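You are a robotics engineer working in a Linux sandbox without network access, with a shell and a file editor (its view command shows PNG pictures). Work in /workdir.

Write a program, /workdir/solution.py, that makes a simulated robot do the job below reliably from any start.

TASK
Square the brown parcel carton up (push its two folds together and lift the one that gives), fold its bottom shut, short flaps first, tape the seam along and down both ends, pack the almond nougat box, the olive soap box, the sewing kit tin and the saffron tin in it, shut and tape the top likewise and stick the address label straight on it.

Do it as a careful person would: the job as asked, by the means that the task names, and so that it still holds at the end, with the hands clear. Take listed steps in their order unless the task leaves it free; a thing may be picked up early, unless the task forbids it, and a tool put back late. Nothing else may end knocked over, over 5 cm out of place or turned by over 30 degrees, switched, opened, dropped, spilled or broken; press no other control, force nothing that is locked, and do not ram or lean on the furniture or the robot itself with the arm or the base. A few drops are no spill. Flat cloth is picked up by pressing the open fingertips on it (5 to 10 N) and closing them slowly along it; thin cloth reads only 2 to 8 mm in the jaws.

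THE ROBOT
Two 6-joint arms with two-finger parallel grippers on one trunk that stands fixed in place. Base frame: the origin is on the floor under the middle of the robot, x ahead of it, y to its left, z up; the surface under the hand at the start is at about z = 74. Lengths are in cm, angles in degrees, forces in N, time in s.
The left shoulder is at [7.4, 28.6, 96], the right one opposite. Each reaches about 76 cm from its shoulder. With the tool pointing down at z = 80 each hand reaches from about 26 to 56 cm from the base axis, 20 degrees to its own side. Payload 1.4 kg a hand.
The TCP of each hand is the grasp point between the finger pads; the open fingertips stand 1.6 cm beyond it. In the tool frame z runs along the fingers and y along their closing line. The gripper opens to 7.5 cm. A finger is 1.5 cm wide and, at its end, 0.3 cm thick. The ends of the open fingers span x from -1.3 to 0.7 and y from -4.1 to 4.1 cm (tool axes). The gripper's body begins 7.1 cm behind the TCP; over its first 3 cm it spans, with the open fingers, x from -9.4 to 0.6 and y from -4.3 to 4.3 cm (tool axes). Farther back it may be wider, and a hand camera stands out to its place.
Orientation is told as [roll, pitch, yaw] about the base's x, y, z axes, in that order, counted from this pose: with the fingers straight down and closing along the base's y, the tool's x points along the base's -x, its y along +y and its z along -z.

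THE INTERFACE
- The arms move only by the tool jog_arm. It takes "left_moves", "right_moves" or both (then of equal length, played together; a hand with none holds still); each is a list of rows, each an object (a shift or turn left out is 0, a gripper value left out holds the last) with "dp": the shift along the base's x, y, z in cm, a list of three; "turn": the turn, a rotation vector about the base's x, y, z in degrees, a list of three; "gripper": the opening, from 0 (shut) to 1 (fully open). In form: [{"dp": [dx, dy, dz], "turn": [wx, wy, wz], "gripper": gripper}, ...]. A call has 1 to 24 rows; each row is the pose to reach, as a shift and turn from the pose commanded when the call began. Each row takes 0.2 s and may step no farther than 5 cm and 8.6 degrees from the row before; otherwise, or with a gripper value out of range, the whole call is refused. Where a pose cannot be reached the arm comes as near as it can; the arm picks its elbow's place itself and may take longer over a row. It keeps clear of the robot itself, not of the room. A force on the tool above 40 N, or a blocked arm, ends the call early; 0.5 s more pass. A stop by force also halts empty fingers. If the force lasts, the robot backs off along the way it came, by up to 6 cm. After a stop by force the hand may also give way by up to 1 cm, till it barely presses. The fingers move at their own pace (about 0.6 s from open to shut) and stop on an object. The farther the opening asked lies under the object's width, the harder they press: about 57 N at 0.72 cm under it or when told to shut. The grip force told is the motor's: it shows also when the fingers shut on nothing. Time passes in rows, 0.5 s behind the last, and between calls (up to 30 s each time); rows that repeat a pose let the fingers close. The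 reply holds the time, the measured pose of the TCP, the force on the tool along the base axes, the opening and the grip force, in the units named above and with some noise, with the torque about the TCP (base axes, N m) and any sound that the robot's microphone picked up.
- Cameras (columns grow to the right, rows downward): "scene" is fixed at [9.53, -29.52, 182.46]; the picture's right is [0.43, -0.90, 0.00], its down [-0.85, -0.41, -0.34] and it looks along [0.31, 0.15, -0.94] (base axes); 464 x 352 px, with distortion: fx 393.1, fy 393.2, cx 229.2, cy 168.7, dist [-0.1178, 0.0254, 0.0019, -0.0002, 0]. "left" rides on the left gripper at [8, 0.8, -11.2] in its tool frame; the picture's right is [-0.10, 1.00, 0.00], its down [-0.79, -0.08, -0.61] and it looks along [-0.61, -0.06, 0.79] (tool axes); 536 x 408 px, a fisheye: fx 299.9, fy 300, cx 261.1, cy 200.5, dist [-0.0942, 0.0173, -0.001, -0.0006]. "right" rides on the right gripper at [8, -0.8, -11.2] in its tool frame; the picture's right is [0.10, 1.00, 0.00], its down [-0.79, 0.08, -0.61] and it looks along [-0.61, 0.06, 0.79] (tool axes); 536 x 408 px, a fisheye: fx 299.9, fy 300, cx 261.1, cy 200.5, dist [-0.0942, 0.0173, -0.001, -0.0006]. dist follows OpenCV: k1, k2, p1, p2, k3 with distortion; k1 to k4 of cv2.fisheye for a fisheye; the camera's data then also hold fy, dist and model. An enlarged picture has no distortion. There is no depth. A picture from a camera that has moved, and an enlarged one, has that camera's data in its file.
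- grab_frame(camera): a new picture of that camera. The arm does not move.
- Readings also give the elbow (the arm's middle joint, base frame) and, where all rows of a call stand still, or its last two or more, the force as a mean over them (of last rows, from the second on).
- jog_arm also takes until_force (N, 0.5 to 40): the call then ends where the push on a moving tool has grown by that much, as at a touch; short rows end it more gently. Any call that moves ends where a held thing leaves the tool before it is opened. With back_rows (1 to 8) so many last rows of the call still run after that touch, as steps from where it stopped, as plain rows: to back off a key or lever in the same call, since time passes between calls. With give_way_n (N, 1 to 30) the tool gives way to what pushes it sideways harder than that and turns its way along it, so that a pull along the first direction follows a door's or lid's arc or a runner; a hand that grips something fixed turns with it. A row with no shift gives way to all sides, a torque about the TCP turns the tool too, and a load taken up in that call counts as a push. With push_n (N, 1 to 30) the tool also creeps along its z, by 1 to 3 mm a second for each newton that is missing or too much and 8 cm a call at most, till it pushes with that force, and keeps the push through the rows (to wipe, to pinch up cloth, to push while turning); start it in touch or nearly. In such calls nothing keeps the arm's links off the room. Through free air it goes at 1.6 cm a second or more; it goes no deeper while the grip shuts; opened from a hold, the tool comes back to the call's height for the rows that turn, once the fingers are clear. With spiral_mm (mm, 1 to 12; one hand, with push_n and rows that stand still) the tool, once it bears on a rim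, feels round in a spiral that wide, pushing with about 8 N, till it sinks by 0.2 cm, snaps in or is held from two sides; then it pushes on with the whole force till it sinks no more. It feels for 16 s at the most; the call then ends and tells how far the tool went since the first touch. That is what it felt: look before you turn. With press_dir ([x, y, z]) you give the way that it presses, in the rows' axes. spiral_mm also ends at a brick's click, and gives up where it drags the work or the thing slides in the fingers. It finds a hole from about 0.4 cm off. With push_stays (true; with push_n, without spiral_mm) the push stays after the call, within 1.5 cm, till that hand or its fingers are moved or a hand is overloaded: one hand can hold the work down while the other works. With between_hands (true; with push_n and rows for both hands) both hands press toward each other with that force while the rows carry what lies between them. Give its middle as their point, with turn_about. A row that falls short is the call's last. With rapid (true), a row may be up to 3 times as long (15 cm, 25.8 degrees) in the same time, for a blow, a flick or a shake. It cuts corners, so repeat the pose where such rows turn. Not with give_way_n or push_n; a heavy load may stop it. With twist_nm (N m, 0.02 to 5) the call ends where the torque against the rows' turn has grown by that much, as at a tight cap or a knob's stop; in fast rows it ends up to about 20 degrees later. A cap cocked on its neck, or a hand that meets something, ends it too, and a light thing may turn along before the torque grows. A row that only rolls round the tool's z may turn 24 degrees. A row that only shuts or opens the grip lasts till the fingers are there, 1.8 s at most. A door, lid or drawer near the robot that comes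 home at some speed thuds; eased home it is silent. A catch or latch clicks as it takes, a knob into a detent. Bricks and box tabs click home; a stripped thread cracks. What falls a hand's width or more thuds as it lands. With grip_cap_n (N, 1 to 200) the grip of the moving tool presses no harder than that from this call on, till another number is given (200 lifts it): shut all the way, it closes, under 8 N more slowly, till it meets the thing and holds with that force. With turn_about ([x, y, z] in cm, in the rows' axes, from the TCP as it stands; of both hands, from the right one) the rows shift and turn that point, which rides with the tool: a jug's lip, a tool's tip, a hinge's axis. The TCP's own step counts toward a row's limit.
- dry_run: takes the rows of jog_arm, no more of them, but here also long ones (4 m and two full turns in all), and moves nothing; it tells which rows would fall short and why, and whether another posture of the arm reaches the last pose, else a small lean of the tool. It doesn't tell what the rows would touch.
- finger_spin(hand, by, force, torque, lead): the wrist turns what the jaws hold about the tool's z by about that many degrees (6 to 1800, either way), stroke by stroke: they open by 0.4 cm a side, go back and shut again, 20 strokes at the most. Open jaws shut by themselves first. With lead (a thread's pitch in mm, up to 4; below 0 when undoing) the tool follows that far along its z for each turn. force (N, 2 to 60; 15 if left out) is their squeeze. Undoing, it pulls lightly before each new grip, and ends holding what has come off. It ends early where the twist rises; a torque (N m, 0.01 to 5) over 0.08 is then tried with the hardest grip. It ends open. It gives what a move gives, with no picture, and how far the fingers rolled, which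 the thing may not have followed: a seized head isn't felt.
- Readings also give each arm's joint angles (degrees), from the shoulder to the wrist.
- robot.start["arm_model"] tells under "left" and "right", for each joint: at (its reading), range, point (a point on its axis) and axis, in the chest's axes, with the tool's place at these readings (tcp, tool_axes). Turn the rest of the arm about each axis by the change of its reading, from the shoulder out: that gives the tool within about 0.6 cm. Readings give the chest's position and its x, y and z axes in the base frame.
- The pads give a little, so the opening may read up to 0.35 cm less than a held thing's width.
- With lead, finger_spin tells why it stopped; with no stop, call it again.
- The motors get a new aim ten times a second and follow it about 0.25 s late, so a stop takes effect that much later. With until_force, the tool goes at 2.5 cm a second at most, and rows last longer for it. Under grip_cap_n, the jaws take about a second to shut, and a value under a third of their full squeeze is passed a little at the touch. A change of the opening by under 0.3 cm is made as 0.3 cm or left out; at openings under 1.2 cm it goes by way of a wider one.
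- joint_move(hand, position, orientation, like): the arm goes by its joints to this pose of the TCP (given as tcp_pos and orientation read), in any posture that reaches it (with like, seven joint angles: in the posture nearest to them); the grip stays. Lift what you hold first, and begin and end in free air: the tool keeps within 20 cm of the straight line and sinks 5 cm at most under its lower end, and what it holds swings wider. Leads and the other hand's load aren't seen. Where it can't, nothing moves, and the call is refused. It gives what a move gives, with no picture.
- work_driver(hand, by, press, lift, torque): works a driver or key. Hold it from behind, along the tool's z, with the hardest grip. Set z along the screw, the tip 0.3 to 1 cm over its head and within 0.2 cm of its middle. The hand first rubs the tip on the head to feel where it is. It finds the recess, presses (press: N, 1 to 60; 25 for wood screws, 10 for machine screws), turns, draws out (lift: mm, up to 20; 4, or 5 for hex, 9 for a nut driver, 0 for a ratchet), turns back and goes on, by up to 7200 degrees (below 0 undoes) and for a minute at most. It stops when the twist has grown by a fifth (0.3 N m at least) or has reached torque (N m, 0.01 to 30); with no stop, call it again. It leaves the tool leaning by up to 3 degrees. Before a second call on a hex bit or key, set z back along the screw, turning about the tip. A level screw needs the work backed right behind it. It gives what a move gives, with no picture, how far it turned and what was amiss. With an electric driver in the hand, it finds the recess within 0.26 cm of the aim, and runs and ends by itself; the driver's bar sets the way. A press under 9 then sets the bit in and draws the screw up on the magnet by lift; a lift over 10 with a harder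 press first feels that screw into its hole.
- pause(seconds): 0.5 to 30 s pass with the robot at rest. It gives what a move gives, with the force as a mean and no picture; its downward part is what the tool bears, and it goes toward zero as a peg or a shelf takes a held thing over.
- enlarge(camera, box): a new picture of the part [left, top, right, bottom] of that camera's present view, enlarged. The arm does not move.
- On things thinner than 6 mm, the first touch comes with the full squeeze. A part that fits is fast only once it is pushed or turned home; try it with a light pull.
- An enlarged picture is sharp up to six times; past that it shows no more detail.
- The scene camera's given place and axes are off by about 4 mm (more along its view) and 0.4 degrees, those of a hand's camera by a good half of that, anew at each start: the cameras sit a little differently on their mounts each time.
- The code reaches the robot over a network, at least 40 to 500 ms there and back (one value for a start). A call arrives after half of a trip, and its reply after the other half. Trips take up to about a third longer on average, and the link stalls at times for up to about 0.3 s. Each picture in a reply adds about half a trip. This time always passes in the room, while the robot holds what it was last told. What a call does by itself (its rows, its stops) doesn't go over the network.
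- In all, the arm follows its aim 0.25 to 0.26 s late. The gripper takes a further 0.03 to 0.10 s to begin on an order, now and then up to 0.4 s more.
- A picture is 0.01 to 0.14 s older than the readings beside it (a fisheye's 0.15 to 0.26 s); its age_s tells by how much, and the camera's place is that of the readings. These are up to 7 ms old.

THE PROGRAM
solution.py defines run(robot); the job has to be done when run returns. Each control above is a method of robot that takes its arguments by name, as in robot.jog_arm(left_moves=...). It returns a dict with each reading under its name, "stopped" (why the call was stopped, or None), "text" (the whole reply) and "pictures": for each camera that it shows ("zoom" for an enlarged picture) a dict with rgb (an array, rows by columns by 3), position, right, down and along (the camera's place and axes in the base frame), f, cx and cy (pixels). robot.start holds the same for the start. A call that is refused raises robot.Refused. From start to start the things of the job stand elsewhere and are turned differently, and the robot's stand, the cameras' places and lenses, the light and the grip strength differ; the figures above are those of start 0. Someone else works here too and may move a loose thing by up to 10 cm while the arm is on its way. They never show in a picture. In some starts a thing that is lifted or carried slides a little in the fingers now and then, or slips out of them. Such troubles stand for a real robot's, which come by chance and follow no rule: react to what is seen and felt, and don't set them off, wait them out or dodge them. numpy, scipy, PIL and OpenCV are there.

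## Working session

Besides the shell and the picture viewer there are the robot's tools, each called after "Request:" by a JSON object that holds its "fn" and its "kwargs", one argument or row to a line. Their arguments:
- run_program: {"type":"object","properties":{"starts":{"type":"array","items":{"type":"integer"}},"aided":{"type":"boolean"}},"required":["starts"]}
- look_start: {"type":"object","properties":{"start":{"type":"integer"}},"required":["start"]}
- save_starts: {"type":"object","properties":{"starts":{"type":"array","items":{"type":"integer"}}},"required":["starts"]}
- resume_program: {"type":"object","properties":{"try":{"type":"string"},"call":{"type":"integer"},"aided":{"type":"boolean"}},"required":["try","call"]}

Start 0 reads:
time_s: 0.0
left_tcp_pos: [27.11, 3.65, 98.12]
left_orientation: [0.0, -0.3, -0.2]
left_ft_force: [0.0, -0.3, -0.5]
left_wrist_torque: [-0.03, 0.0, -0.02]
left_opening: 7.5
left_gripper_force: 0.1
left_joint angles: [46.0, 20.9, 0.0, 79.5, 79.4, 90.2, 45.9]
left_elbow: [13.9, 21.81, 120.71]
right_tcp_pos: [22.21, -50.69, 100.34]
right_orientation: [-0.8, 0.1, -0.2]
right_ft_force: [-0.2, 0.6, -0.3]
right_wrist_torque: [0.01, 0.0, 0.0]
right_opening: 7.5
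right_gripper_force: 0.1
right_joint angles: [-44.8, 4.1, 0.0, 95.1, 80.3, 90.6, -44.6]
right_elbow: [8.69, -32.69, 122.3]
chest position: [-0.01, 0.01, 96.01]
chest axes: [[1.0, 0.0, 0.0], [0.0, 1.0, 0.0], [0.0, 0.0, 1.0]]
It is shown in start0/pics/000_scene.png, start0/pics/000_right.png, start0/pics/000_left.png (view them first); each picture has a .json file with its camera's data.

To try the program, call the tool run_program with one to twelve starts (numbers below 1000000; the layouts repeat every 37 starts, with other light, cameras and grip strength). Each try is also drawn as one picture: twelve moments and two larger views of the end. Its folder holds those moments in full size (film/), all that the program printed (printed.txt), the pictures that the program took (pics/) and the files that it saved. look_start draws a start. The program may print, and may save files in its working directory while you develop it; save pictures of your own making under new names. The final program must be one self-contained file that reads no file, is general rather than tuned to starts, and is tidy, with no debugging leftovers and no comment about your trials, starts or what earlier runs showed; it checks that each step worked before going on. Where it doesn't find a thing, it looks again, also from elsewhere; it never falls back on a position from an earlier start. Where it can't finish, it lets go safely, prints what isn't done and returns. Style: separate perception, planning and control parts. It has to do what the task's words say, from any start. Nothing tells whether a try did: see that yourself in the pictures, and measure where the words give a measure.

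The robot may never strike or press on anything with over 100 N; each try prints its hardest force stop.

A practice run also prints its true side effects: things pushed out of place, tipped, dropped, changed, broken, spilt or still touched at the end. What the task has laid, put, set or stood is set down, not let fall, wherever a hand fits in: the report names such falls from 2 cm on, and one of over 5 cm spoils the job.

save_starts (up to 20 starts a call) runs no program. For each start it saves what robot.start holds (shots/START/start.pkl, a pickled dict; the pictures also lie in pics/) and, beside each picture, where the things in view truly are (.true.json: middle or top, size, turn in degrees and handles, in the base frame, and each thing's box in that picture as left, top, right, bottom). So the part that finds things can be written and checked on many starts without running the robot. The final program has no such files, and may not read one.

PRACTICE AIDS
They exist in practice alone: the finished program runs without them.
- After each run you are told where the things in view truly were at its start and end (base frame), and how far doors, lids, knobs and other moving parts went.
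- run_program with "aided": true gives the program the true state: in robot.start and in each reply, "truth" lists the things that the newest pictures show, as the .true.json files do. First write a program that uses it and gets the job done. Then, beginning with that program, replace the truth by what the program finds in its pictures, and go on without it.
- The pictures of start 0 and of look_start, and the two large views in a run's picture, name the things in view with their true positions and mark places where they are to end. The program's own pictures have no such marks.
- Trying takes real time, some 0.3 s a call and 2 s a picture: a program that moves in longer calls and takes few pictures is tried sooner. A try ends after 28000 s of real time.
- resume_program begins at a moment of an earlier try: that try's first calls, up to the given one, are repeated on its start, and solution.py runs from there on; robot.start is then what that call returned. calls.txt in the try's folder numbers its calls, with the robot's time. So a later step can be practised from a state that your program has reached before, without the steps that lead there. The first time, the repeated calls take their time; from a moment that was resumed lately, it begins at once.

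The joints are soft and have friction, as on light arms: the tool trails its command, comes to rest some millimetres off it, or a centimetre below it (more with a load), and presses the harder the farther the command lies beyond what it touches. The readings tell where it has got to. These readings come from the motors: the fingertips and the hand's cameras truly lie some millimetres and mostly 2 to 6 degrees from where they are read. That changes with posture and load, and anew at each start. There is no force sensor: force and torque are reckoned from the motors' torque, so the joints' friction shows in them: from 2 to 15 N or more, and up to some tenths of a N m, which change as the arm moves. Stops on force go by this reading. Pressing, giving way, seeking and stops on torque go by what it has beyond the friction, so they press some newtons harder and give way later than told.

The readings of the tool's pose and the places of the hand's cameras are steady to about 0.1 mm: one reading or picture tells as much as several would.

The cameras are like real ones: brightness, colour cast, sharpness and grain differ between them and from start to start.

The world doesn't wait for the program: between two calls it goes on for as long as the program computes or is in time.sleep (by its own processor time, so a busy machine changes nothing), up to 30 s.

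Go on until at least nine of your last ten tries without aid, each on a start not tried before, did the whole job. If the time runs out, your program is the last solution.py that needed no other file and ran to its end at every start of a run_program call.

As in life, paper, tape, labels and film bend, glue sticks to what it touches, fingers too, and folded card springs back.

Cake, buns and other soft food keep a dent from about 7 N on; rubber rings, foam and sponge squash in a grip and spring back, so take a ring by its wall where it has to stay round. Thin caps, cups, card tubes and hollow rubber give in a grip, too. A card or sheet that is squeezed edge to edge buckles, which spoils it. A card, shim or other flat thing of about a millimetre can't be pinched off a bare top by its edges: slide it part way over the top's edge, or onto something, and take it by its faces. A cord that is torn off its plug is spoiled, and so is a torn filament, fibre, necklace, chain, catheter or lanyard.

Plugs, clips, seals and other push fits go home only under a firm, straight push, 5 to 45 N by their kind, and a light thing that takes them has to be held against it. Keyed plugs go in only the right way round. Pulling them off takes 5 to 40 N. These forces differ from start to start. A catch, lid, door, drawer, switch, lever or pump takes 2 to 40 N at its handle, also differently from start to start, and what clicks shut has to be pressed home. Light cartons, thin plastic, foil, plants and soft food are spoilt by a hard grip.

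```bash
cd /workdir; ls -laR . | head -50; nproc; free -g; python3 -c "import numpy, scipy, cv2, PIL; print(numpy.__version__, scipy.__version__, cv2.__version__, PIL.__version__)"
```

```text
.:
total 16
drwxr-xr-x  4 agent agent 4096 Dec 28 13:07 .
drwxr-xr-x 22 root  root  4096 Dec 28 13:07 ..
drwxr-xr-x  2 agent agent 4096 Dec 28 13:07 pics
drwxr-xr-x  3 agent agent 4096 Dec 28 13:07 start0

./pics:
total 8
drwxr-xr-x 2 agent agent 4096 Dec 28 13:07 .
drwxr-xr-x 4 agent agent 4096 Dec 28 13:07 ..

./start0:
total 12
drwxr-xr-x 3 agent agent 4096 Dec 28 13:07 .
drwxr-xr-x 4 agent agent 4096 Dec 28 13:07 ..
drwxr-xr-x 2 agent agent 4096 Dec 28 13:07 pics

./start0/pics:
total 964
drwxr-xr-x 2 agent agent   4096 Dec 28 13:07 .
drwxr-xr-x 3 agent agent   4096 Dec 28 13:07 ..
-rw-r--r-- 1 agent agent    272 Jan  1  1970 000_left.json
-rw-r--r-- 1 agent agent 341352 Jan  1  1970 000_left.png
-rw-r--r-- 1 agent agent    275 Jan  1  1970 000_right.json
-rw-r--r-- 1 agent agent 333958 Jan  1  1970 000_right.png
-rw-r--r-- 1 agent agent    275 Jan  1  1970 000_scene.json
-rw-r--r-- 1 agent agent 285035 Jan  1  1970 000_scene.png
2
               total        used        free      shared  buff/cache   available
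Mem:               3           0           3           0           0           3
Swap:              0           0           0
2.3.5 1.16.1 4.12.0 12.3.0
```

View /workdir/start0/pics/000_scene.png

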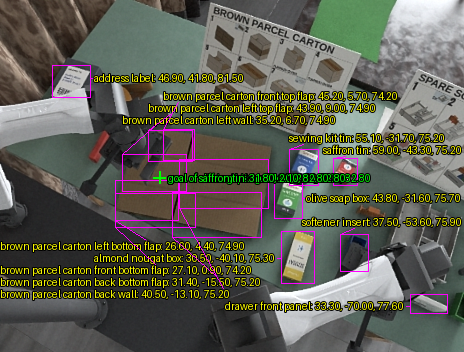

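View /workdir/start0/pics/000_right.png

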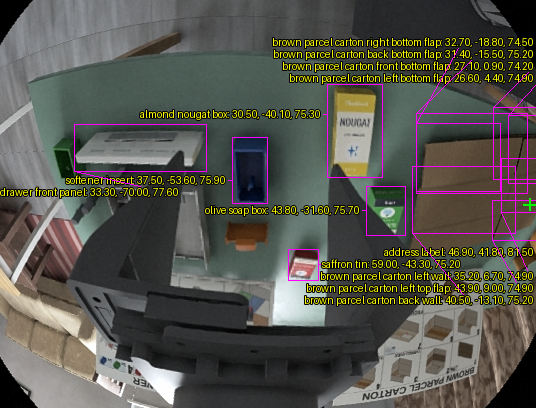

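View /workdir/start0/pics/000_left.png

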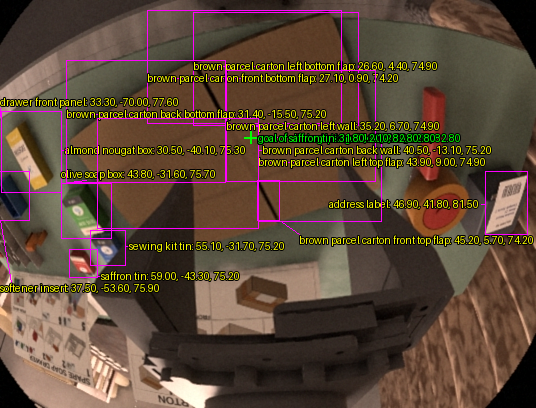

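Request:
{"fn": "save_starts", "kwargs": {
  "starts": [0,1,2,3,4,5,6,7,8,9,10,11,12,13,14,15,16,17,18,19]
}}

```text
shots/0: start.pkl, pics/000_scene.true.json, pics/000_right.true.json, pics/000_left.true.json
shots/1: start.pkl, pics/000_scene.true.json, pics/000_right.true.json, pics/000_left.true.json
shots/2: start.pkl, pics/000_scene.true.json, pics/000_right.true.json, pics/000_left.true.json
shots/3: start.pkl, pics/000_scene.true.json, pics/000_right.true.json, pics/000_left.true.json
shots/4: start.pkl, pics/000_scene.true.json, pics/000_right.true.json, pics/000_left.true.json
shots/5: start.pkl, pics/000_scene.true.json, pics/000_right.true.json, pics/000_left.true.json
shots/6: start.pkl, pics/000_scene.true.json, pics/000_right.true.json, pics/000_left.true.json
shots/7: start.pkl, pics/000_scene.true.json, pics/000_right.true.json, pics/000_left.true.json
shots/8: start.pkl, pics/000_scene.true.json, pics/000_right.true.json, pics/000_left.true.json
shots/9: start.pkl, pics/000_scene.true.json, pics/000_right.true.json, pics/000_left.true.json
shots/10: start.pkl, pics/000_scene.true.json, pics/000_right.true.json, pics/000_left.true.json
shots/11: start.pkl, pics/000_scene.true.json, pics/000_right.true.json, pics/000_left.true.json
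shots/12: start.pkl, pics/000_scene.true.json, pics/000_right.true.json, pics/000_left.true.json
shots/13: start.pkl, pics/000_scene.true.json, pics/000_right.true.json, pics/000_left.true.json
shots/14: start.pkl, pics/000_scene.true.json, pics/000_right.true.json, pics/000_left.true.json
shots/15: start.pkl, pics/000_scene.true.json, pics/000_right.true.json, pics/000_left.true.json
shots/16: start.pkl, pics/000_scene.true.json, pics/000_right.true.json, pics/000_left.true.json
shots/17: start.pkl, pics/000_scene.true.json, pics/000_right.true.json, pics/000_left.true.json
shots/18: start.pkl, pics/000_scene.true.json, pics/000_right.true.json, pics/000_left.true.json
shots/19: start.pkl, pics/000_scene.true.json, pics/000_right.true.json, pics/000_left.true.json
```

```bash
cd /workdir; cat start0/pics/*.json; echo; ls -R shots | head -30
```

```text
{"position": [19.1, 4.43, 109.31], "right": [0.1005, 0.9949, -0.0013], "down": [0.784, -0.0783, 0.6159], "along": [0.6127, -0.0629, -0.7879], "f": 299.9, "cx": 261.1, "cy": 200.5, "fy": 300.0, "dist": [-0.0942, 0.0173, -0.001, -0.0006], "model": "fisheye", "age_s": 0.167}{"position": [14.27, -51.27, 111.58], "right": [-0.0947, 0.9954, -0.0144], "down": [0.7887, 0.0838, 0.6089], "along": [0.6074, 0.0462, -0.7931], "f": 299.9, "cx": 261.1, "cy": 200.5, "fy": 300.0, "dist": [-0.0942, 0.0173, -0.001, -0.0006], "model": "fisheye", "age_s": 0.226}{"position": [9.53, -29.52, 182.46], "right": [0.4328, -0.9015, 0.0], "down": [-0.8475, -0.4069, -0.3409], "along": [0.3074, 0.1476, -0.9401], "f": 393.1, "cx": 229.2, "cy": 168.7, "fy": 393.2, "dist": [-0.1178, 0.0254, 0.0019, -0.0002, 0], "model": "radial", "age_s": 0.079}
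shots:
0
1
10
11
12
13
14
15
16
17
18
19
2
3
4
5
6
7
8
9

shots/0:
pics
start.pkl

shots/0/pics:
000_left.json
000_left.png
000_left.true.json
```

```bash
cd /workdir; python3 -c "
import json
for c in ['scene','left','right']:
    d=json.load(open(f'shots/0/pics/000_{c}.true.json'))
    print(c, type(d))
    for t in (d if isinstance(d,list) else d.items()): print('  ',t)
import pickle
s=pickle.load(open('shots/0/start.pkl','rb'))
for k,v in s.items():
    if k!='pictures': print(k,':',v)
print(s['pictures']['scene'].keys())
"
```

```text
scene <class 'dict'>
   ('time_s', 0.0)
   ('things', [{'name': 'almond nougat box', 'centre': [30.5, -40.1, 75.3], 'size': [5.0, 12.5, 2.6], 'yaw': 96.0, 'tilt': 0, 'foot_top_z': [74.0, 76.6], 'box': [281, 231, 314, 283]}, {'name': 'brown parcel carton inside', 'top': [31.8, 2.1, 82.8], 'size': [22.8, 15.8], 'yaw': -75.0}, {'name': 'olive soap box', 'centre': [43.8, -31.6, 75.7], 'size': [5.4, 8.5, 3.4], 'yaw': -84.0, 'tilt': 0, 'foot_top_z': [74.0, 77.4], 'box': [274, 181, 302, 218]}, {'name': 'sewing kit tin', 'centre': [55.1, -31.7, 75.2], 'size': [5.6, 9.2, 2.4], 'yaw': -89.0, 'tilt': 0, 'foot_top_z': [74.0, 76.4], 'box': [289, 149, 318, 185]}, {'name': 'saffron tin', 'centre': [59.0, -43.3, 75.2], 'size': [4.6, 6.6, 2.4], 'yaw': 84.0, 'tilt': 0, 'foot_top_z': [74.0, 76.4], 'box': [333, 158, 357, 185]}, {'name': 'address label', 'centre': [46.9, 41.8, 81.5], 'size': [7.6, 11.4, 0.0], 'yaw': -83.0, 'tilt': 0, 'foot_top_z': [81.4, 81.6], 'box': [52, 65, 90, 97]}, {'name': 'brown parcel carton left bottom flap', 'centre': [26.6, 4.4, 74.9], 'handles': [[23.9, 0.8, 75.0]], 'moves': 'turns', 'axis': [0.26, -0.97, 0.03], 'pivot': [30.7, 5.5, 74.9], 'now': 0.0, 'shut_open': [90.0, 0.0], 'box': [115, 180, 178, 220]}, {'name': 'brown parcel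 carton front bottom flap', 'centre': [27.1, 0.9, 74.2], 'handles': [[22.7, 3.7, 74.2]], 'moves': 'turns', 'axis': [-0.26, 0.97, 0.0], 'pivot': [31.3, 2.0, 74.2], 'now': 0.0, 'shut_open': [90.0, 0.0], 'box': [115, 193, 195, 227]}, {'name': 'brown parcel carton left wall', 'centre': [35.2, 6.7, 74.9], 'moves': 'turns', 'axis': [-0.97, -0.26, 0.0], 'pivot': [37.4, -1.5, 75.0], 'now': 2.0, 'shut_open': [90.0, 0.0], 'box': [122, 154, 186, 191]}, {'name': 'brown parcel carton left top flap', 'centre': [43.9, 9.0, 74.9], 'handles': [[47.3, 9.9, 74.9]], 'moves': 'turns', 'axis': [-0.26, 0.97, -0.03], 'pivot': [39.8, 7.9, 74.9], 'now': 0.0, 'shut_open': [90.0, 0.0], 'box': [148, 130, 192, 161]}, {'name': 'softener insert', 'centre': [37.5, -53.6, 75.9], 'size': [4.3, 9.0, 3.8], 'yaw': -87.0, 'tilt': 0, 'foot_top_z': [74.0, 77.8], 'box': [340, 234, 368, 271]}, {'name': 'brown parcel carton back bottom flap', 'centre': [31.4, -15.5, 75.2], 'handles': [[29.1, -20.2, 75.2]], 'moves': 'turns', 'axis': [0.26, -0.97, 0.0], 'pivot': [35.6, -14.4, 75.2], 'now': 0.0, 'shut_open': [90.0, 0.0], 'box': [172, 192, 261, 237]}, {'name': 'brown parcel carton front top flap', 'centre': [45.2, 5.7, 74.2], 'handles': [[48.6, 6.6, 74.2]], 'moves': 'turns', 'axis': [0.26, -0.97, 0.0], 'pivot': [41.0, 4.6, 74.2], 'now': 0.0, 'shut_open': [90.0, 0.0], 'box': [163, 129, 194, 160]}, {'name': 'brown parcel carton back wall', 'centre': [40.5, -13.1, 75.2], 'moves': 'turns', 'axis': [-0.97, -0.26, 0.0], 'pivot': [43.6, -24.7, 75.0], 'now': 178.0, 'shut_open': [90.0, 0.0], 'box': [179, 159, 268, 208]}, {'name': 'drawer front panel', 'centre': [33.3, -70.0, 77.6], 'size': [19.0, 2.4, 7.2], 'yaw': -90.0, 'tilt': 0, 'foot_top_z': [74.0, 81.2], 'box': [410, 294, 447, 313]}, {'name': 'brown parcel carton right bottom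 flap', 'centre': [32.7, -18.8, 74.5], 'handles': [[28.7, -17.1, 74.4]], 'moves': 'turns', 'axis': [-0.26, 0.97, -0.03], 'pivot': [36.9, -17.7, 74.5], 'now': -0.0, 'shut_open': [90.0, 0.0]}])
left <class 'dict'>
   ('time_s', 0.0)
   ('things', [{'name': 'almond nougat box', 'centre': [30.5, -40.1, 75.3], 'size': [5.0, 12.5, 2.6], 'yaw': 96.0, 'tilt': 0, 'foot_top_z': [74.0, 76.6], 'box': [1, 111, 61, 192]}, {'name': 'brown parcel carton inside', 'top': [31.8, 2.1, 82.8], 'size': [22.8, 15.8], 'yaw': -75.0}, {'name': 'olive soap box', 'centre': [43.8, -31.6, 75.7], 'size': [5.4, 8.5, 3.4], 'yaw': -84.0, 'tilt': 0, 'foot_top_z': [74.0, 77.4], 'box': [61, 183, 111, 238]}, {'name': 'sewing kit tin', 'centre': [55.1, -31.7, 75.2], 'size': [5.6, 9.2, 2.4], 'yaw': -89.0, 'tilt': 0, 'foot_top_z': [74.0, 76.4], 'box': [90, 230, 125, 265]}, {'name': 'saffron tin', 'centre': [59.0, -43.3, 75.2], 'size': [4.6, 6.6, 2.4], 'yaw': 84.0, 'tilt': 0, 'foot_top_z': [74.0, 76.4], 'box': [69, 249, 97, 277]}, {'name': 'address label', 'centre': [46.9, 41.8, 81.5], 'size': [7.6, 11.4, 0.0], 'yaw': -83.0, 'tilt': 0, 'foot_top_z': [81.4, 81.6], 'box': [485, 171, 527, 234]}, {'name': 'brown parcel carton left bottom flap', 'centre': [26.6, 4.4, 74.9], 'handles': [[23.9, 0.8, 75.0]], 'moves': 'turns', 'axis': [0.26, -0.97, 0.03], 'pivot': [30.7, 5.5, 74.9], 'now': 0.0, 'shut_open': [90.0, 0.0], 'box': [193, 12, 358, 125]}, {'name': 'brown parcel carton front bottom flap', 'centre': [27.1, 0.9, 74.2], 'handles': [[22.7, 3.7, 74.2]], 'moves': 'turns', 'axis': [-0.26, 0.97, 0.0], 'pivot': [31.3, 2.0, 74.2], 'now': 0.0, 'shut_open': [90.0, 0.0], 'box': [147, 10, 341, 123]}, {'name': 'brown parcel carton left wall', 'centre': [35.2, 6.7, 74.9], 'moves': 'turns', 'axis': [-0.97, -0.26, 0.0], 'pivot': [37.4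, -1.5, 75.0], 'now': 2.0, 'shut_open': [90.0, 0.0], 'box': [226, 70, 375, 181]}, {'name': 'brown parcel carton left top flap', 'centre': [43.9, 9.0, 74.9], 'handles': [[47.3, 9.9, 74.9]], 'moves': 'turns', 'axis': [-0.26, 0.97, -0.03], 'pivot': [39.8, 7.9, 74.9], 'now': 0.0, 'shut_open': [90.0, 0.0], 'box': [258, 137, 381, 221]}, {'name': 'softener insert', 'centre': [37.5, -53.6, 75.9], 'size': [4.3, 9.0, 3.8], 'yaw': -87.0, 'tilt': 0, 'foot_top_z': [74.0, 77.8], 'box': [-6, 171, 29, 220]}, {'name': 'brown parcel carton back bottom flap', 'centre': [31.4, -15.5, 75.2], 'handles': [[29.1, -20.2, 75.2]], 'moves': 'turns', 'axis': [0.26, -0.97, 0.0], 'pivot': [35.6, -14.4, 75.2], 'now': 0.0, 'shut_open': [90.0, 0.0], 'box': [66, 60, 225, 182]}, {'name': 'brown parcel carton front top flap', 'centre': [45.2, 5.7, 74.2], 'handles': [[48.6, 6.6, 74.2]], 'moves': 'turns', 'axis': [0.26, -0.97, 0.0], 'pivot': [41.0, 4.6, 74.2], 'now': 0.0, 'shut_open': [90.0, 0.0], 'box': [257, 180, 279, 220]}, {'name': 'brown parcel carton back wall', 'centre': [40.5, -13.1, 75.2], 'moves': 'turns', 'axis': [-0.97, -0.26, 0.0], 'pivot': [43.6, -24.7, 75.0], 'now': 178.0, 'shut_open': [90.0, 0.0], 'box': [97, 118, 258, 228]}, {'name': 'drawer front panel', 'centre': [33.3, -70.0, 77.6], 'size': [19.0, 2.4, 7.2], 'yaw': -90.0, 'tilt': 0, 'foot_top_z': [74.0, 81.2], 'box': [-42, 178, -4, 210]}, {'name': 'brown parcel carton right bottom flap', 'centre': [32.7, -18.8, 74.5], 'handles': [[28.7, -17.1, 74.4]], 'moves': 'turns', 'axis': [-0.26, 0.97, -0.03], 'pivot': [36.9, -17.7, 74.5], 'now': -0.0, 'shut_open': [90.0, 0.0]}])
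right <class 'dict'>
   ('time_s', 0.0)
   ('things', [{'name': 'almond nougat box', 'centre': [30.5, -40.1, 75.3], 'size': [5.0, 12.5, 2.6], 'yaw': 96.0, 'tilt': 0, 'foot_top_z': [74.0, 76.6], 'box': [327, 84, 382, 177]}, {'name': 'brown parcel carton inside', 'top': [31.8, 2.1, 82.8], 'size': [22.8, 15.8], 'yaw': -75.0}, {'name': 'olive soap box', 'centre': [43.8, -31.6, 75.7], 'size': [5.4, 8.5, 3.4], 'yaw': -84.0, 'tilt': 0, 'foot_top_z': [74.0, 77.4], 'box': [366, 186, 405, 235]}, {'name': 'sewing kit tin', 'centre': [55.1, -31.7, 75.2], 'size': [5.6, 9.2, 2.4], 'yaw': -89.0, 'tilt': 0, 'foot_top_z': [74.0, 76.4]}, {'name': 'saffron tin', 'centre': [59.0, -43.3, 75.2], 'size': [4.6, 6.6, 2.4], 'yaw': 84.0, 'tilt': 0, 'foot_top_z': [74.0, 76.4], 'box': [288, 249, 318, 280]}, {'name': 'address label', 'centre': [46.9, 41.8, 81.5], 'size': [7.6, 11.4, 0.0], 'yaw': -83.0, 'tilt': 0, 'foot_top_z': [81.4, 81.6], 'box': [556, 242, 567, 259]}, {'name': 'brown parcel carton left bottom flap', 'centre': [26.6, 4.4, 74.9], 'handles': [[23.9, 0.8, 75.0]], 'moves': 'turns', 'axis': [0.26, -0.97, 0.03], 'pivot': [30.7, 5.5, 74.9], 'now': 0.0, 'shut_open': [90.0, 0.0], 'box': [508, 115, 565, 183]}, {'name': 'brown parcel carton front bottom flap', 'centre': [27.1, 0.9, 74.2], 'handles': [[22.7, 3.7, 74.2]], 'moves': 'turns', 'axis': [-0.26, 0.97, 0.0], 'pivot': [31.3, 2.0, 74.2], 'now': 0.0, 'shut_open': [90.0, 0.0], 'box': [493, 107, 564, 179]}, {'name': 'brown parcel carton left wall', 'centre': [35.2, 6.7, 74.9], 'moves': 'turns', 'axis': [-0.97, -0.26, 0.0], 'pivot': [37.4, -1.5, 75.0], 'now': 2.0, 'shut_open': [90.0, 0.0], 'box': [501, 158, 554, 212]}, {'name': 'brown parcel carton left top flap', 'centre': [43.9, 9.0, 74.9], 'handles': [[47.3, 9.9, 74.9]], 'moves': 'turns',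 'axis': [-0.26, 0.97, -0.03], 'pivot': [39.8, 7.9, 74.9], 'now': 0.0, 'shut_open': [90.0, 0.0], 'box': [492, 200, 541, 240]}, {'name': 'softener insert', 'centre': [37.5, -53.6, 75.9], 'size': [4.3, 9.0, 3.8], 'yaw': -87.0, 'tilt': 0, 'foot_top_z': [74.0, 77.8], 'box': [232, 137, 267, 203]}, {'name': 'brown parcel carton back bottom flap', 'centre': [31.4, -15.5, 75.2], 'handles': [[29.1, -20.2, 75.2]], 'moves': 'turns', 'axis': [0.26, -0.97, 0.0], 'pivot': [35.6, -14.4, 75.2], 'now': 0.0, 'shut_open': [90.0, 0.0], 'box': [416, 113, 527, 193]}, {'name': 'brown parcel carton front top flap', 'centre': [45.2, 5.7, 74.2], 'handles': [[48.6, 6.6, 74.2]], 'moves': 'turns', 'axis': [0.26, -0.97, 0.0], 'pivot': [41.0, 4.6, 74.2], 'now': 0.0, 'shut_open': [90.0, 0.0]}, {'name': 'brown parcel carton back wall', 'centre': [40.5, -13.1, 75.2], 'moves': 'turns', 'axis': [-0.97, -0.26, 0.0], 'pivot': [43.6, -24.7, 75.0], 'now': 178.0, 'shut_open': [90.0, 0.0], 'box': [412, 166, 515, 233]}, {'name': 'drawer front panel', 'centre': [33.3, -70.0, 77.6], 'size': [19.0, 2.4, 7.2], 'yaw': -90.0, 'tilt': 0, 'foot_top_z': [74.0, 81.2], 'box': [74, 124, 206, 171]}, {'name': 'brown parcel carton right bottom flap', 'centre': [32.7, -18.8, 74.5], 'handles': [[28.7, -17.1, 74.4]], 'moves': 'turns', 'axis': [-0.26, 0.97, -0.03], 'pivot': [36.9, -17.7, 74.5], 'now': -0.0, 'shut_open': [90.0, 0.0], 'box': [416, 123, 500, 191]}])
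stopped : None
text : time_s: 0.0
left_tcp_pos: [27.11, 3.65, 98.12]
left_orientation: [0.0, -0.3, -0.2]
left_ft_force: [0.0, -0.3, -0.5]
left_wrist_torque: [-0.03, 0.0, -0.02]
left_opening: 7.5
left_gripper_force: 0.1
left_joint angles: [46.0, 20.9, 0.0, 79.5, 79.4, 90.2, 45.9]
left_elbow: [13.9, 21.81, 120.71]
right_tcp_pos: [22.21, -50.69, 100.34]
right_orientation: [-0.8, 0.1, -0.2]
right_ft_force: [-0.2, 0.6, -0.3]
right_wrist_torque: [0.01, 0.0, 0.0]
right_opening: 7.5
right_gripper_force: 0.1
right_joint angles: [-44.8, 4.1, 0.0, 95.1, 80.3, 90.6, -44.6]
right_elbow: [8.69, -32.69, 122.3]
chest position: [-0.01, 0.01, 96.01]
chest axes: [[1.0, 0.0, 0.0], [0.0, 1.0, 0.0], [0.0, 0.0, 1.0]]
time_s : 0.0
left_tcp_pos : [27.11, 3.65, 98.12]
left_orientation : [0.0, -0.3, -0.2]
left_ft_force : [0.0, -0.3, -0.5]
left_wrist_torque : [-0.03, 0.0, -0.02]
left_opening : 7.5
left_gripper_force : 0.1
left_joint angles : [46.0, 20.9, 0.0, 79.5, 79.4, 90.2, 45.9]
left_elbow : [13.9, 21.81, 120.71]
right_tcp_pos : [22.21, -50.69, 100.34]
right_orientation : [-0.8, 0.1, -0.2]
right_ft_force : [-0.2, 0.6, -0.3]
right_wrist_torque : [0.01, 0.0, 0.0]
right_opening : 7.5
right_gripper_force : 0.1
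right_joint angles : [-44.8, 4.1, 0.0, 95.1, 80.3, 90.6, -44.6]
right_elbow : [8.69, -32.69, 122.3]
chest position : [-0.01, 0.01, 96.01]
chest axes : [[1.0, 0.0, 0.0], [0.0, 1.0, 0.0], [0.0, 0.0, 1.0]]
arm_model : {'left': {'at': [46.04, 20.86, 0.0, 79.45, 79.43, 90.22, 45.86], 'range': [[-148.0, 173.0], [-88.0, 118.0], [0.0, 0.0], [2.0, 175.0], [-88.0, 88.0], [2.0, 178.0], [-118.0, 118.0]], 'point': [[6.0, 30.0, -4.09], [7.39, 28.56, 0.0], [7.39, 28.56, 0.0], [13.91, 21.79, 24.67], [31.39, 3.67, 26.19], [34.16, 0.8, 18.8], [31.44, 3.64, 15.26]], 'axis': [[0.0, 0.0, -1.0], [0.7198, 0.6942, 0.0], [0.0, 0.0, 0.0], [0.7198, 0.6942, 0.0], [0.7198, 0.6942, 0.0], [0.6941, -0.7198, 0.0045], [-0.0059, 0.0007, 1.0]], 'slides': [False, False, False, False, False, False, False], 'tcp': [27.11, 3.65, 2.13], 'tool_axes': [[-1.0, 0.0032, -0.0059], [0.0032, 1.0, -0.0006], [0.0059, -0.0007, -1.0]]}, 'right': {'at': [-44.79, 4.05, 0.0, 95.12, 80.33, 90.61, -44.6], 'range': [[-148.0, 173.0], [-88.0, 118.0], [0.0, 0.0], [2.0, 175.0], [-88.0, 88.0], [2.0, 178.0], [-118.0, 118.0]], 'point': [[6.0, -30.0, -4.09], [7.42, -31.41, 0.0], [7.42, -31.41, 0.0], [8.74, -32.72, 26.33], [26.59, -50.43, 28.35], [29.44, -53.26, 20.99], [26.63, -50.53, 17.42]], 'axis': [[0.0, 0.0, 1.0], [0.7045, 0.7097, 0.0], [0.0, 0.0, 0.0], [0.7045, 0.7097, 0.0], [0.7045, 0.7097, 0.0], [-0.7097, 0.7045, -0.0087], [-0.0013, -0.0137, -0.9999]], 'slides': [False, False, False, False, False, False, False], 'tcp': [22.21, -50.7, 4.33], 'tool_axes': [[-1.0, 0.0033, 0.0012], [0.0033, 0.9999, -0.0137], [-0.0013, -0.0137, -0.9999]]}}
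dict_keys(['position', 'right', 'down', 'along', 'f', 'cx', 'cy', 'fy', 'dist', 'model', 'age_s', 'rgb'])
```

```bash
cd /workdir; mkdir -p v; python3 -c "
import cv2,numpy as np
for k in range(0,20,6):
    ims=[cv2.imread(f'shots/{i}/pics/000_scene.png') for i in range(k,min(k+6,20))]
    while len(ims)<6: ims.append(ims[0]*0)
    cv2.imwrite(f'v/m{k}.png',np.vstack([np.hstack(ims[:3]),np.hstack(ims[3:])]))
im=cv2.imread('shots/0/pics/000_scene.png'); cv2.imwrite('v/s0.png',cv2.resize(im,None,fx=3,fy=3,interpolation=cv2.INTER_CUBIC))
"
```

```text
(no output)
```

View /workdir/v/s0.png

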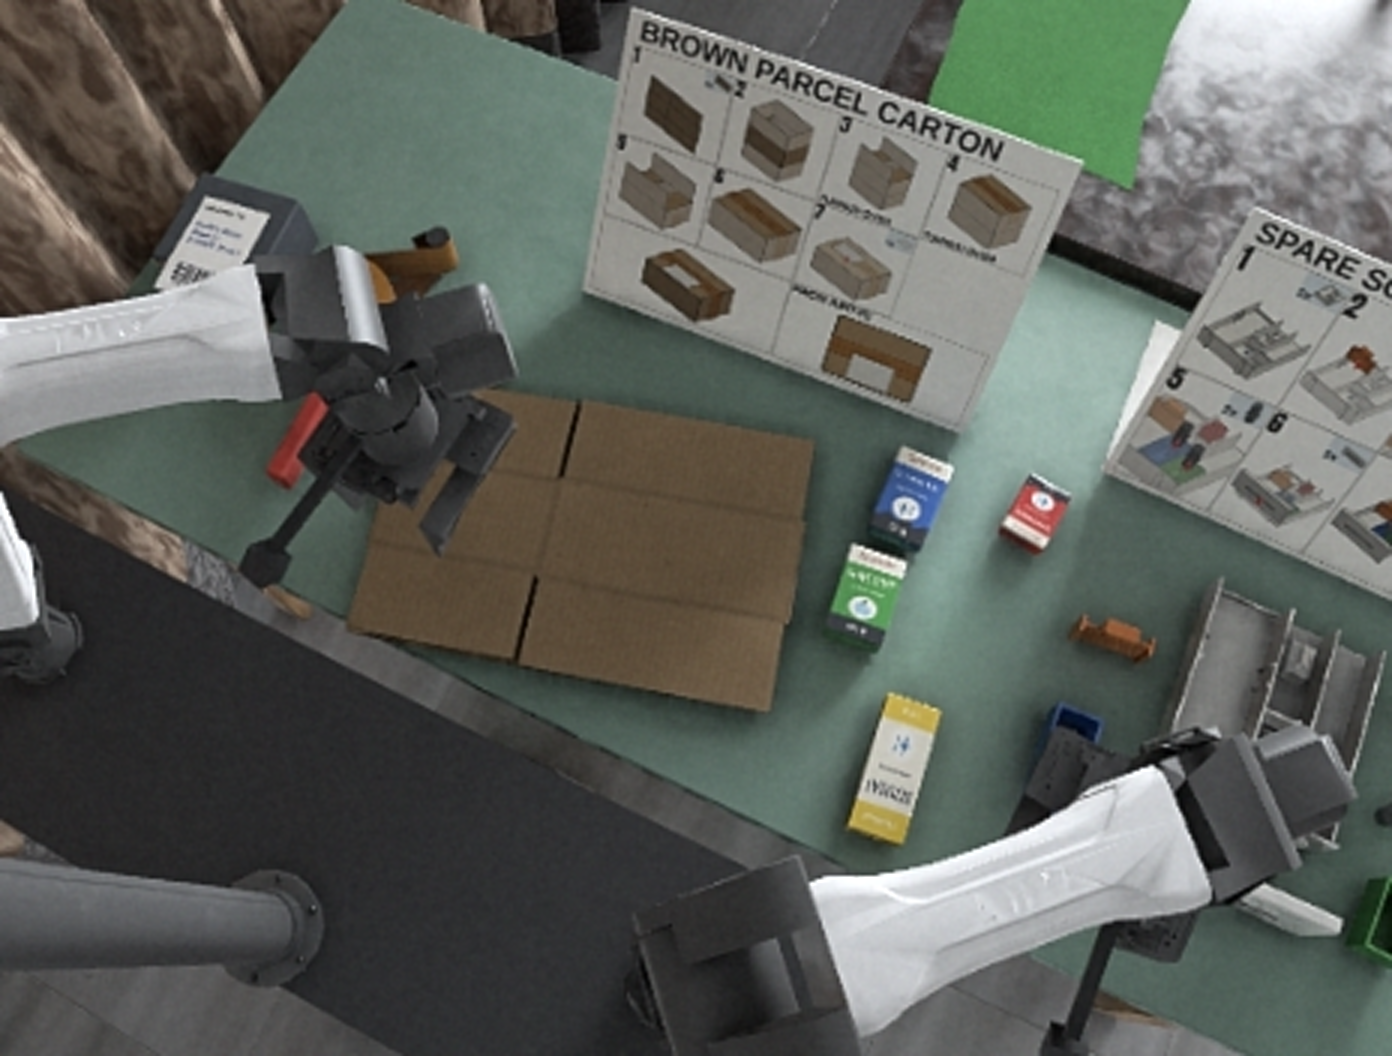

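View /workdir/v/m0.png

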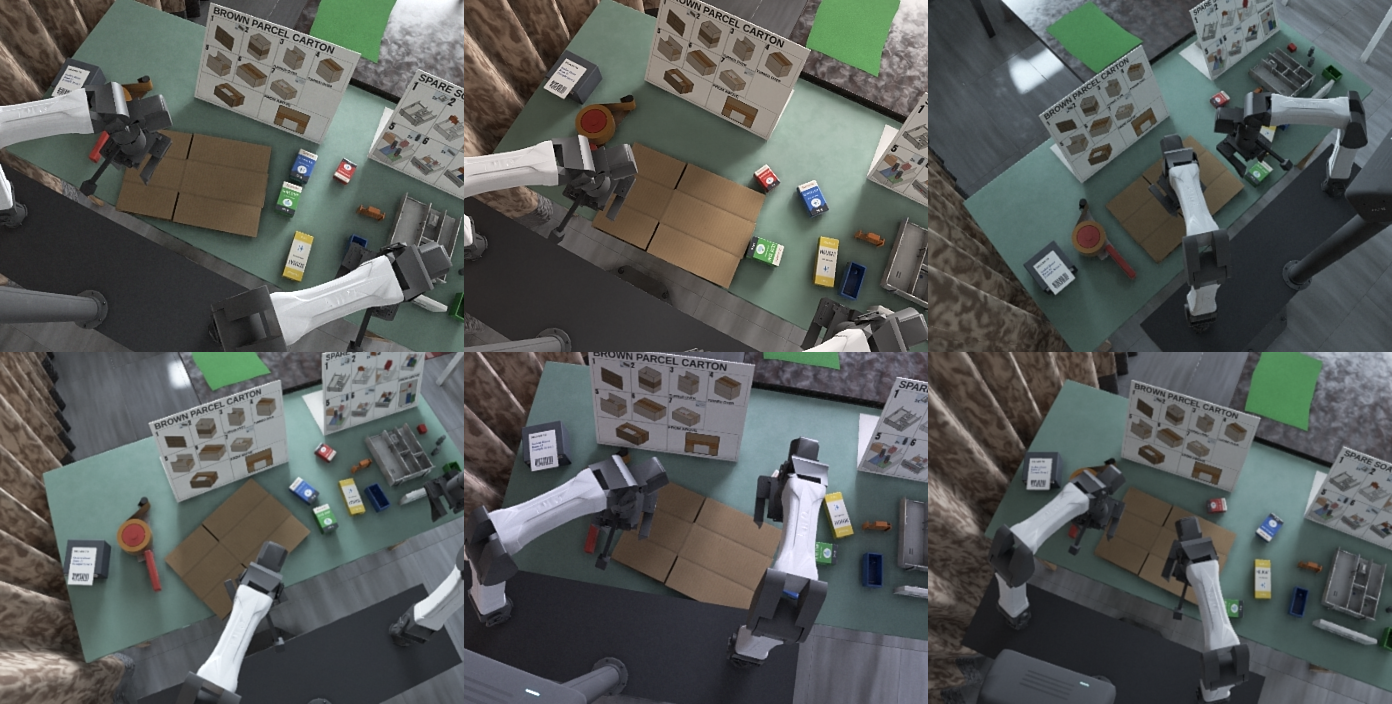

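View /workdir/v/m6.png

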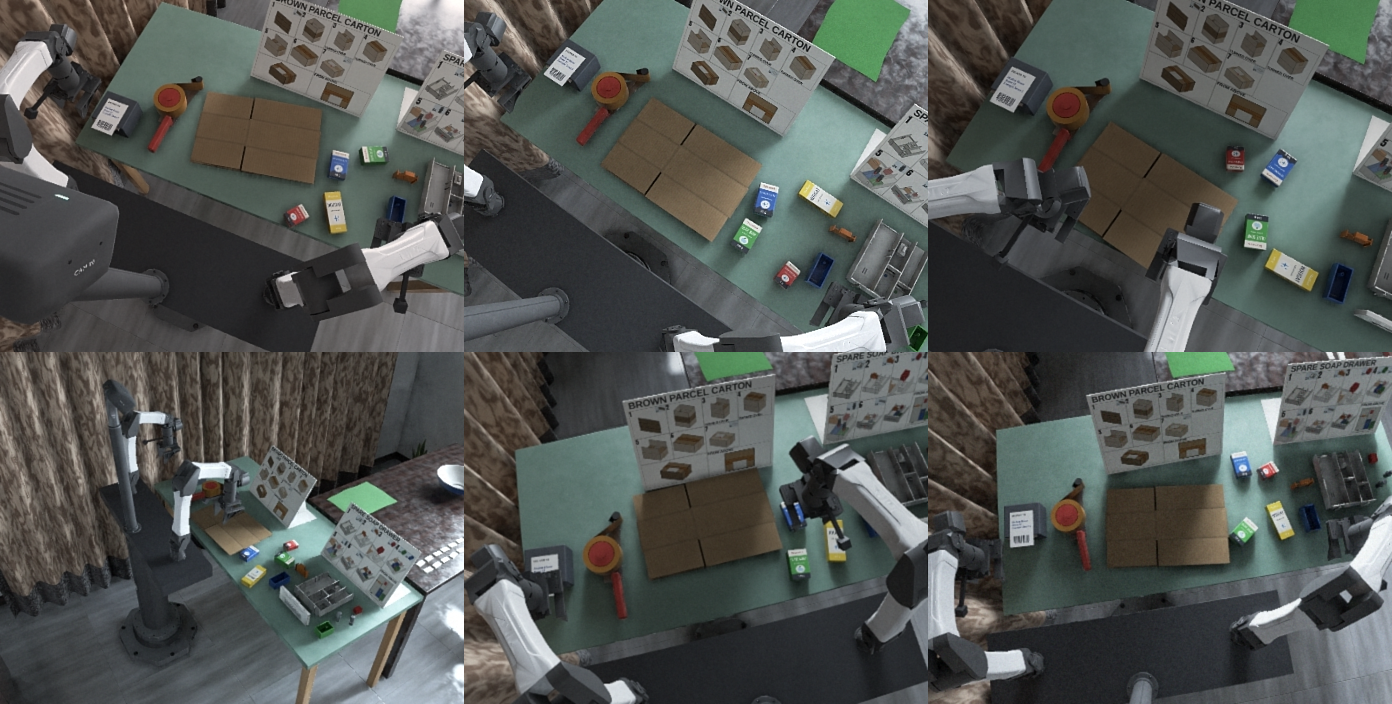

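Request:
{"fn": "save_starts", "kwargs": {
  "starts": [20,21,22,23,24,25,26,27,28,29,30,31,32,33,34,35,36]
}}

```text
shots/20: start.pkl, pics/000_scene.true.json, pics/000_right.true.json, pics/000_left.true.json
shots/21: start.pkl, pics/000_scene.true.json, pics/000_right.true.json, pics/000_left.true.json
shots/22: start.pkl, pics/000_scene.true.json, pics/000_right.true.json, pics/000_left.true.json
shots/23: start.pkl, pics/000_scene.true.json, pics/000_right.true.json, pics/000_left.true.json
shots/24: start.pkl, pics/000_scene.true.json, pics/000_right.true.json, pics/000_left.true.json
shots/25: start.pkl, pics/000_scene.true.json, pics/000_right.true.json, pics/000_left.true.json
shots/26: start.pkl, pics/000_scene.true.json, pics/000_right.true.json, pics/000_left.true.json
shots/27: start.pkl, pics/000_scene.true.json, pics/000_right.true.json, pics/000_left.true.json
shots/28: start.pkl, pics/000_scene.true.json, pics/000_right.true.json, pics/000_left.true.json
shots/29: start.pkl, pics/000_scene.true.json, pics/000_right.true.json, pics/000_left.true.json
shots/30: start.pkl, pics/000_scene.true.json, pics/000_right.true.json, pics/000_left.true.json
shots/31: start.pkl, pics/000_scene.true.json, pics/000_right.true.json, pics/000_left.true.json
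shots/32: start.pkl, pics/000_scene.true.json, pics/000_right.true.json, pics/000_left.true.json
shots/33: start.pkl, pics/000_scene.true.json, pics/000_right.true.json, pics/000_left.true.json
shots/34: start.pkl, pics/000_scene.true.json, pics/000_right.true.json, pics/000_left.true.json
shots/35: start.pkl, pics/000_scene.true.json, pics/000_right.true.json, pics/000_left.true.json
shots/36: start.pkl, pics/000_scene.true.json, pics/000_right.true.json, pics/000_left.true.json
```

```bash
cd /workdir; python3 -c "
import json,pickle
names=set()
for i in range(37):
    T={}
    for c in ['scene','left','right']:
        for t in json.load(open(f'shots/{i}/pics/000_{c}.true.json'))['things']: T[t['name']]=t
    names|=set(T)
    s=pickle.load(open(f'shots/{i}/start.pkl','rb'))
    def g(n):
        t=T.get(n)
        if not t: return '-'
        return str(t.get('centre',t.get('top')))+str(t.get('yaw'))
    ins=T.get('brown parcel carton inside')
    print(i,'in',g('brown parcel carton inside'),ins and ins['size'],'lab',g('address label'),'cam',s['pictures']['scene']['position'],s['pictures']['scene']['rgb'].shape[:2],s['chest position'])
print(names)
"
```

```text
0 in [31.8, 2.1, 82.8]-75.0 [22.8, 15.8] lab [46.9, 41.8, 81.5]-83.0 cam [  9.53 -29.52 182.46] (352, 464) [-0.01, 0.01, 96.01]
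1 in [34.4, -1.3, 82.8]-87.0 [22.8, 15.8] lab [58.0, 37.4, 81.5]-93.0 cam [ 16.48 -25.23 186.86] (352, 464) [0.01, -0.02, 96.0]
2 in [36.5, 14.5, 82.8]-90.0 [22.8, 15.8] lab [45.5, 52.5, 81.5]-90.0 cam [  3.55  47.23 211.98] (352, 464) [-0.01, -0.0, 95.99]
3 in [41.6, 7.8, 82.8]-66.0 [22.8, 15.8] lab [57.9, 49.3, 81.5]-112.0 cam [ 19.34  17.32 190.96] (352, 464) [0.01, -0.01, 96.0]
4 in [30.1, -5.7, 82.8]-106.0 [22.8, 15.8] lab [50.4, 31.7, 81.5]-70.0 cam [  9.68 -17.58 188.81] (352, 464) [0.01, 0.0, 96.0]
5 in [41.8, 7.3, 82.8]-95.0 [22.8, 15.8] lab [51.4, 46.4, 81.5]-69.0 cam [ 10.15 -11.38 215.14] (352, 464) [-0.01, -0.01, 96.0]
6 in [45.5, -1.8, 82.8]-79.0 [22.8, 15.8] lab [36.8, 36.8, 81.5]-91.0 cam [  2.65 -18.62 180.14] (352, 464) [-0.0, -0.01, 96.01]
7 in [41.5, 4.5, 82.8]-90.0 [22.8, 15.8] lab [50.5, 42.5, 81.5]-90.0 cam [ 21.91 -24.66 187.78] (352, 464) [-0.01, 0.01, 95.99]
8 in [41.8, -2.2, 82.8]-98.0 [22.8, 15.8] lab [55.6, 33.1, 81.5]-90.0 cam [ 24.8  -24.77 184.07] (352, 464) [-0.01, -0.0, 95.99]
9 in [39.4, -2.2, 82.8]-86.0 [22.8, 15.8] lab [46.7, 39.0, 81.5]-98.0 cam [ -47.69 -164.81  219.  ] (352, 464) [-0.0, -0.0, 96.01]
10 in [45.1, 9.9, 82.8]-90.0 [22.8, 15.8] lab [42.2, 49.2, 81.5]-95.0 cam [ 16.06  13.23 183.4 ] (352, 464) [-0.0, 0.0, 95.99]
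11 in [39.5, -5.7, 82.8]-96.0 [22.8, 15.8] lab [47.3, 32.0, 81.5]-92.0 cam [ 18.76  -7.25 186.47] (352, 464) [0.01, -0.01, 96.0]
12 in [39.9, -1.4, 82.8]-83.0 [22.8, 15.8] lab [39.0, 35.5, 81.5]-86.0 cam [  0.22 -26.54 214.59] (352, 464) [0.01, 0.0, 96.0]
13 in [35.6, 9.3, 82.8]-85.0 [22.8, 15.8] lab [41.8, 48.1, 81.5]-89.0 cam [ -2.59 -25.51 215.54] (352, 464) [-0.01, 0.01, 95.99]
14 in [33.8, 15.4, 82.8]-94.0 [22.8, 15.8] lab [44.2, 52.5, 81.5]-76.0 cam [ 13.53  -4.68 186.31] (352, 464) [-0.01, -0.01, 96.01]
15 in [32.8, -1.0, 82.8]-67.0 [22.8, 15.8] lab [55.8, 36.7, 81.5]-76.0 cam [ -0.23 -14.74 220.79] (352, 464) [-0.02, -0.01, 96.0]
16 in [38.5, 6.8, 82.8]-109.0 [22.8, 15.8] lab [46.3, 48.6, 81.5]-115.0 cam [ 17.76 -18.53 181.58] (352, 464) [-0.0, -0.01, 95.99]
17 in [43.3, -5.7, 82.8]-79.0 [22.8, 15.8] lab [61.8, 37.8, 81.5]-107.0 cam [ 31.91 -16.67 189.05] (352, 464) [-0.02, 0.01, 96.0]
18 in [31.5, 9.5, 82.8]-90.0 [22.8, 15.8] lab [40.5, 47.5, 81.5]-90.0 cam [ 17.27   2.16 185.  ] (352, 464) [-0.01, -0.0, 95.98]
19 in [33.0, 9.1, 82.8]-92.0 [22.8, 15.8] lab [50.7, 47.4, 81.5]-81.0 cam [ 13.71 -24.07 184.33] (352, 464) [-0.0, -0.02, 96.01]
20 in [33.5, 9.6, 82.8]-89.0 [22.8, 15.8] lab [53.7, 47.0, 81.5]-74.0 cam [ -71.37 -127.41  149.16] (352, 464) [-0.0, 0.02, 96.0]
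21 in [31.3, 4.2, 82.8]-85.0 [22.8, 15.8] lab [41.9, 43.1, 81.5]-95.0 cam [ 11.76  -8.98 184.  ] (352, 464) [-0.0, 0.01, 95.97]
22 in [33.4, -0.5, 82.8]-82.0 [22.8, 15.8] lab [32.8, 36.0, 81.5]-89.0 cam [  1.92  -1.17 148.75] (352, 464) [-0.01, 0.0, 96.02]
23 in [46.9, 7.4, 82.8]-90.0 [22.8, 15.8] lab [39.9, 42.9, 81.5]-82.0 cam [ 26.24 -12.7  188.27] (352, 464) [-0.01, -0.01, 95.99]
24 in [27.9, 9.3, 82.8]-88.0 [22.8, 15.8] lab [50.1, 46.4, 81.5]-82.0 cam [ 12.57 -11.53 188.03] (352, 464) [0.03, -0.0, 96.02]
25 in [28.3, -0.3, 82.8]-86.0 [22.8, 15.8] lab [39.7, 41.5, 81.5]-69.0 cam [ 18.21  -6.25 187.86] (352, 464) [-0.0, -0.01, 96.0]
26 in [43.6, 0.9, 82.8]-108.0 [22.8, 15.8] lab [39.3, 38.4, 81.5]-81.0 cam [  4.88 -15.09 184.61] (352, 464) [0.0, -0.0, 96.01]
27 in [36.5, -0.5, 82.8]-90.0 [22.8, 15.8] lab [45.5, 37.5, 81.5]-90.0 cam [ 20.24  17.29 184.85] (352, 464) [-0.02, -0.0, 96.02]
28 in [41.5, 2.6, 82.8]-87.0 [22.8, 15.8] lab [56.8, 42.1, 81.5]-70.0 cam [ 19.53 -17.35 190.43] (352, 464) [0.01, -0.01, 95.99]
29 in [33.9, -6.0, 82.8]-77.0 [22.8, 15.8] lab [37.3, 31.7, 81.5]-92.0 cam [ 14.74 -29.09 181.7 ] (352, 464) [-0.02, -0.0, 96.02]
30 in [46.5, 4.5, 82.8]-90.0 [22.8, 15.8] lab [55.5, 42.5, 81.5]-90.0 cam [ 30.67  -8.91 186.5 ] (352, 464) [-0.02, 0.01, 96.02]
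31 in [49.9, -6.8, 82.8]-104.0 [22.8, 15.8] lab [41.2, 34.2, 81.5]-112.0 cam [ 17.5  -30.22 185.38] (352, 464) [0.02, -0.01, 96.01]
32 in [37.1, 5.4, 82.8]-93.0 [22.8, 15.8] lab [48.5, 41.2, 81.5]-89.0 cam [ 12.97 -18.45 186.41] (352, 464) [-0.01, 0.0, 96.0]
33 in [31.5, 9.5, 82.8]-90.0 [22.8, 15.8] lab [40.5, 47.5, 81.5]-90.0 cam [-42.15 -74.68 220.96] (352, 464) [0.01, -0.0, 95.99]
34 in [29.6, 6.7, 82.8]-91.0 [22.8, 15.8] lab [34.6, 41.6, 81.5]-73.0 cam [  6.63  16.42 184.82] (352, 464) [-0.0, 0.0, 95.99]
35 in [46.3, 13.0, 82.8]-109.0 [22.8, 15.8] lab [52.8, 54.4, 81.5]-85.0 cam [ 16.68 -19.33 186.3 ] (352, 464) [0.01, 0.02, 95.98]
36 in [30.4, -8.8, 82.8]-63.0 [22.8, 15.8] lab [36.7, 33.4, 81.5]-96.0 cam [ 21.27 -42.37 185.25] (352, 464) [-0.01, -0.02, 96.01]
{'liquid detergent gate', 'brown parcel carton back bottom flap', 'carton leaflet', 'brown parcel carton front top flap', 'olive soap box', 'soap drawer body', 'brown parcel carton front bottom flap', 'brown parcel carton inside', 'brown parcel carton back top flap', 'softener insert', 'brown parcel carton right bottom flap', 'sewing kit tin', 'address label', 'saffron tin', 'almond nougat box', 'brown parcel carton back wall', 'drawer front panel', 'label feeder', 'brown parcel carton left top flap', 'bleach insert', 'brown parcel carton left wall', 'brown parcel carton', 'brown parcel carton left bottom flap', 'red tape gun'}
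```

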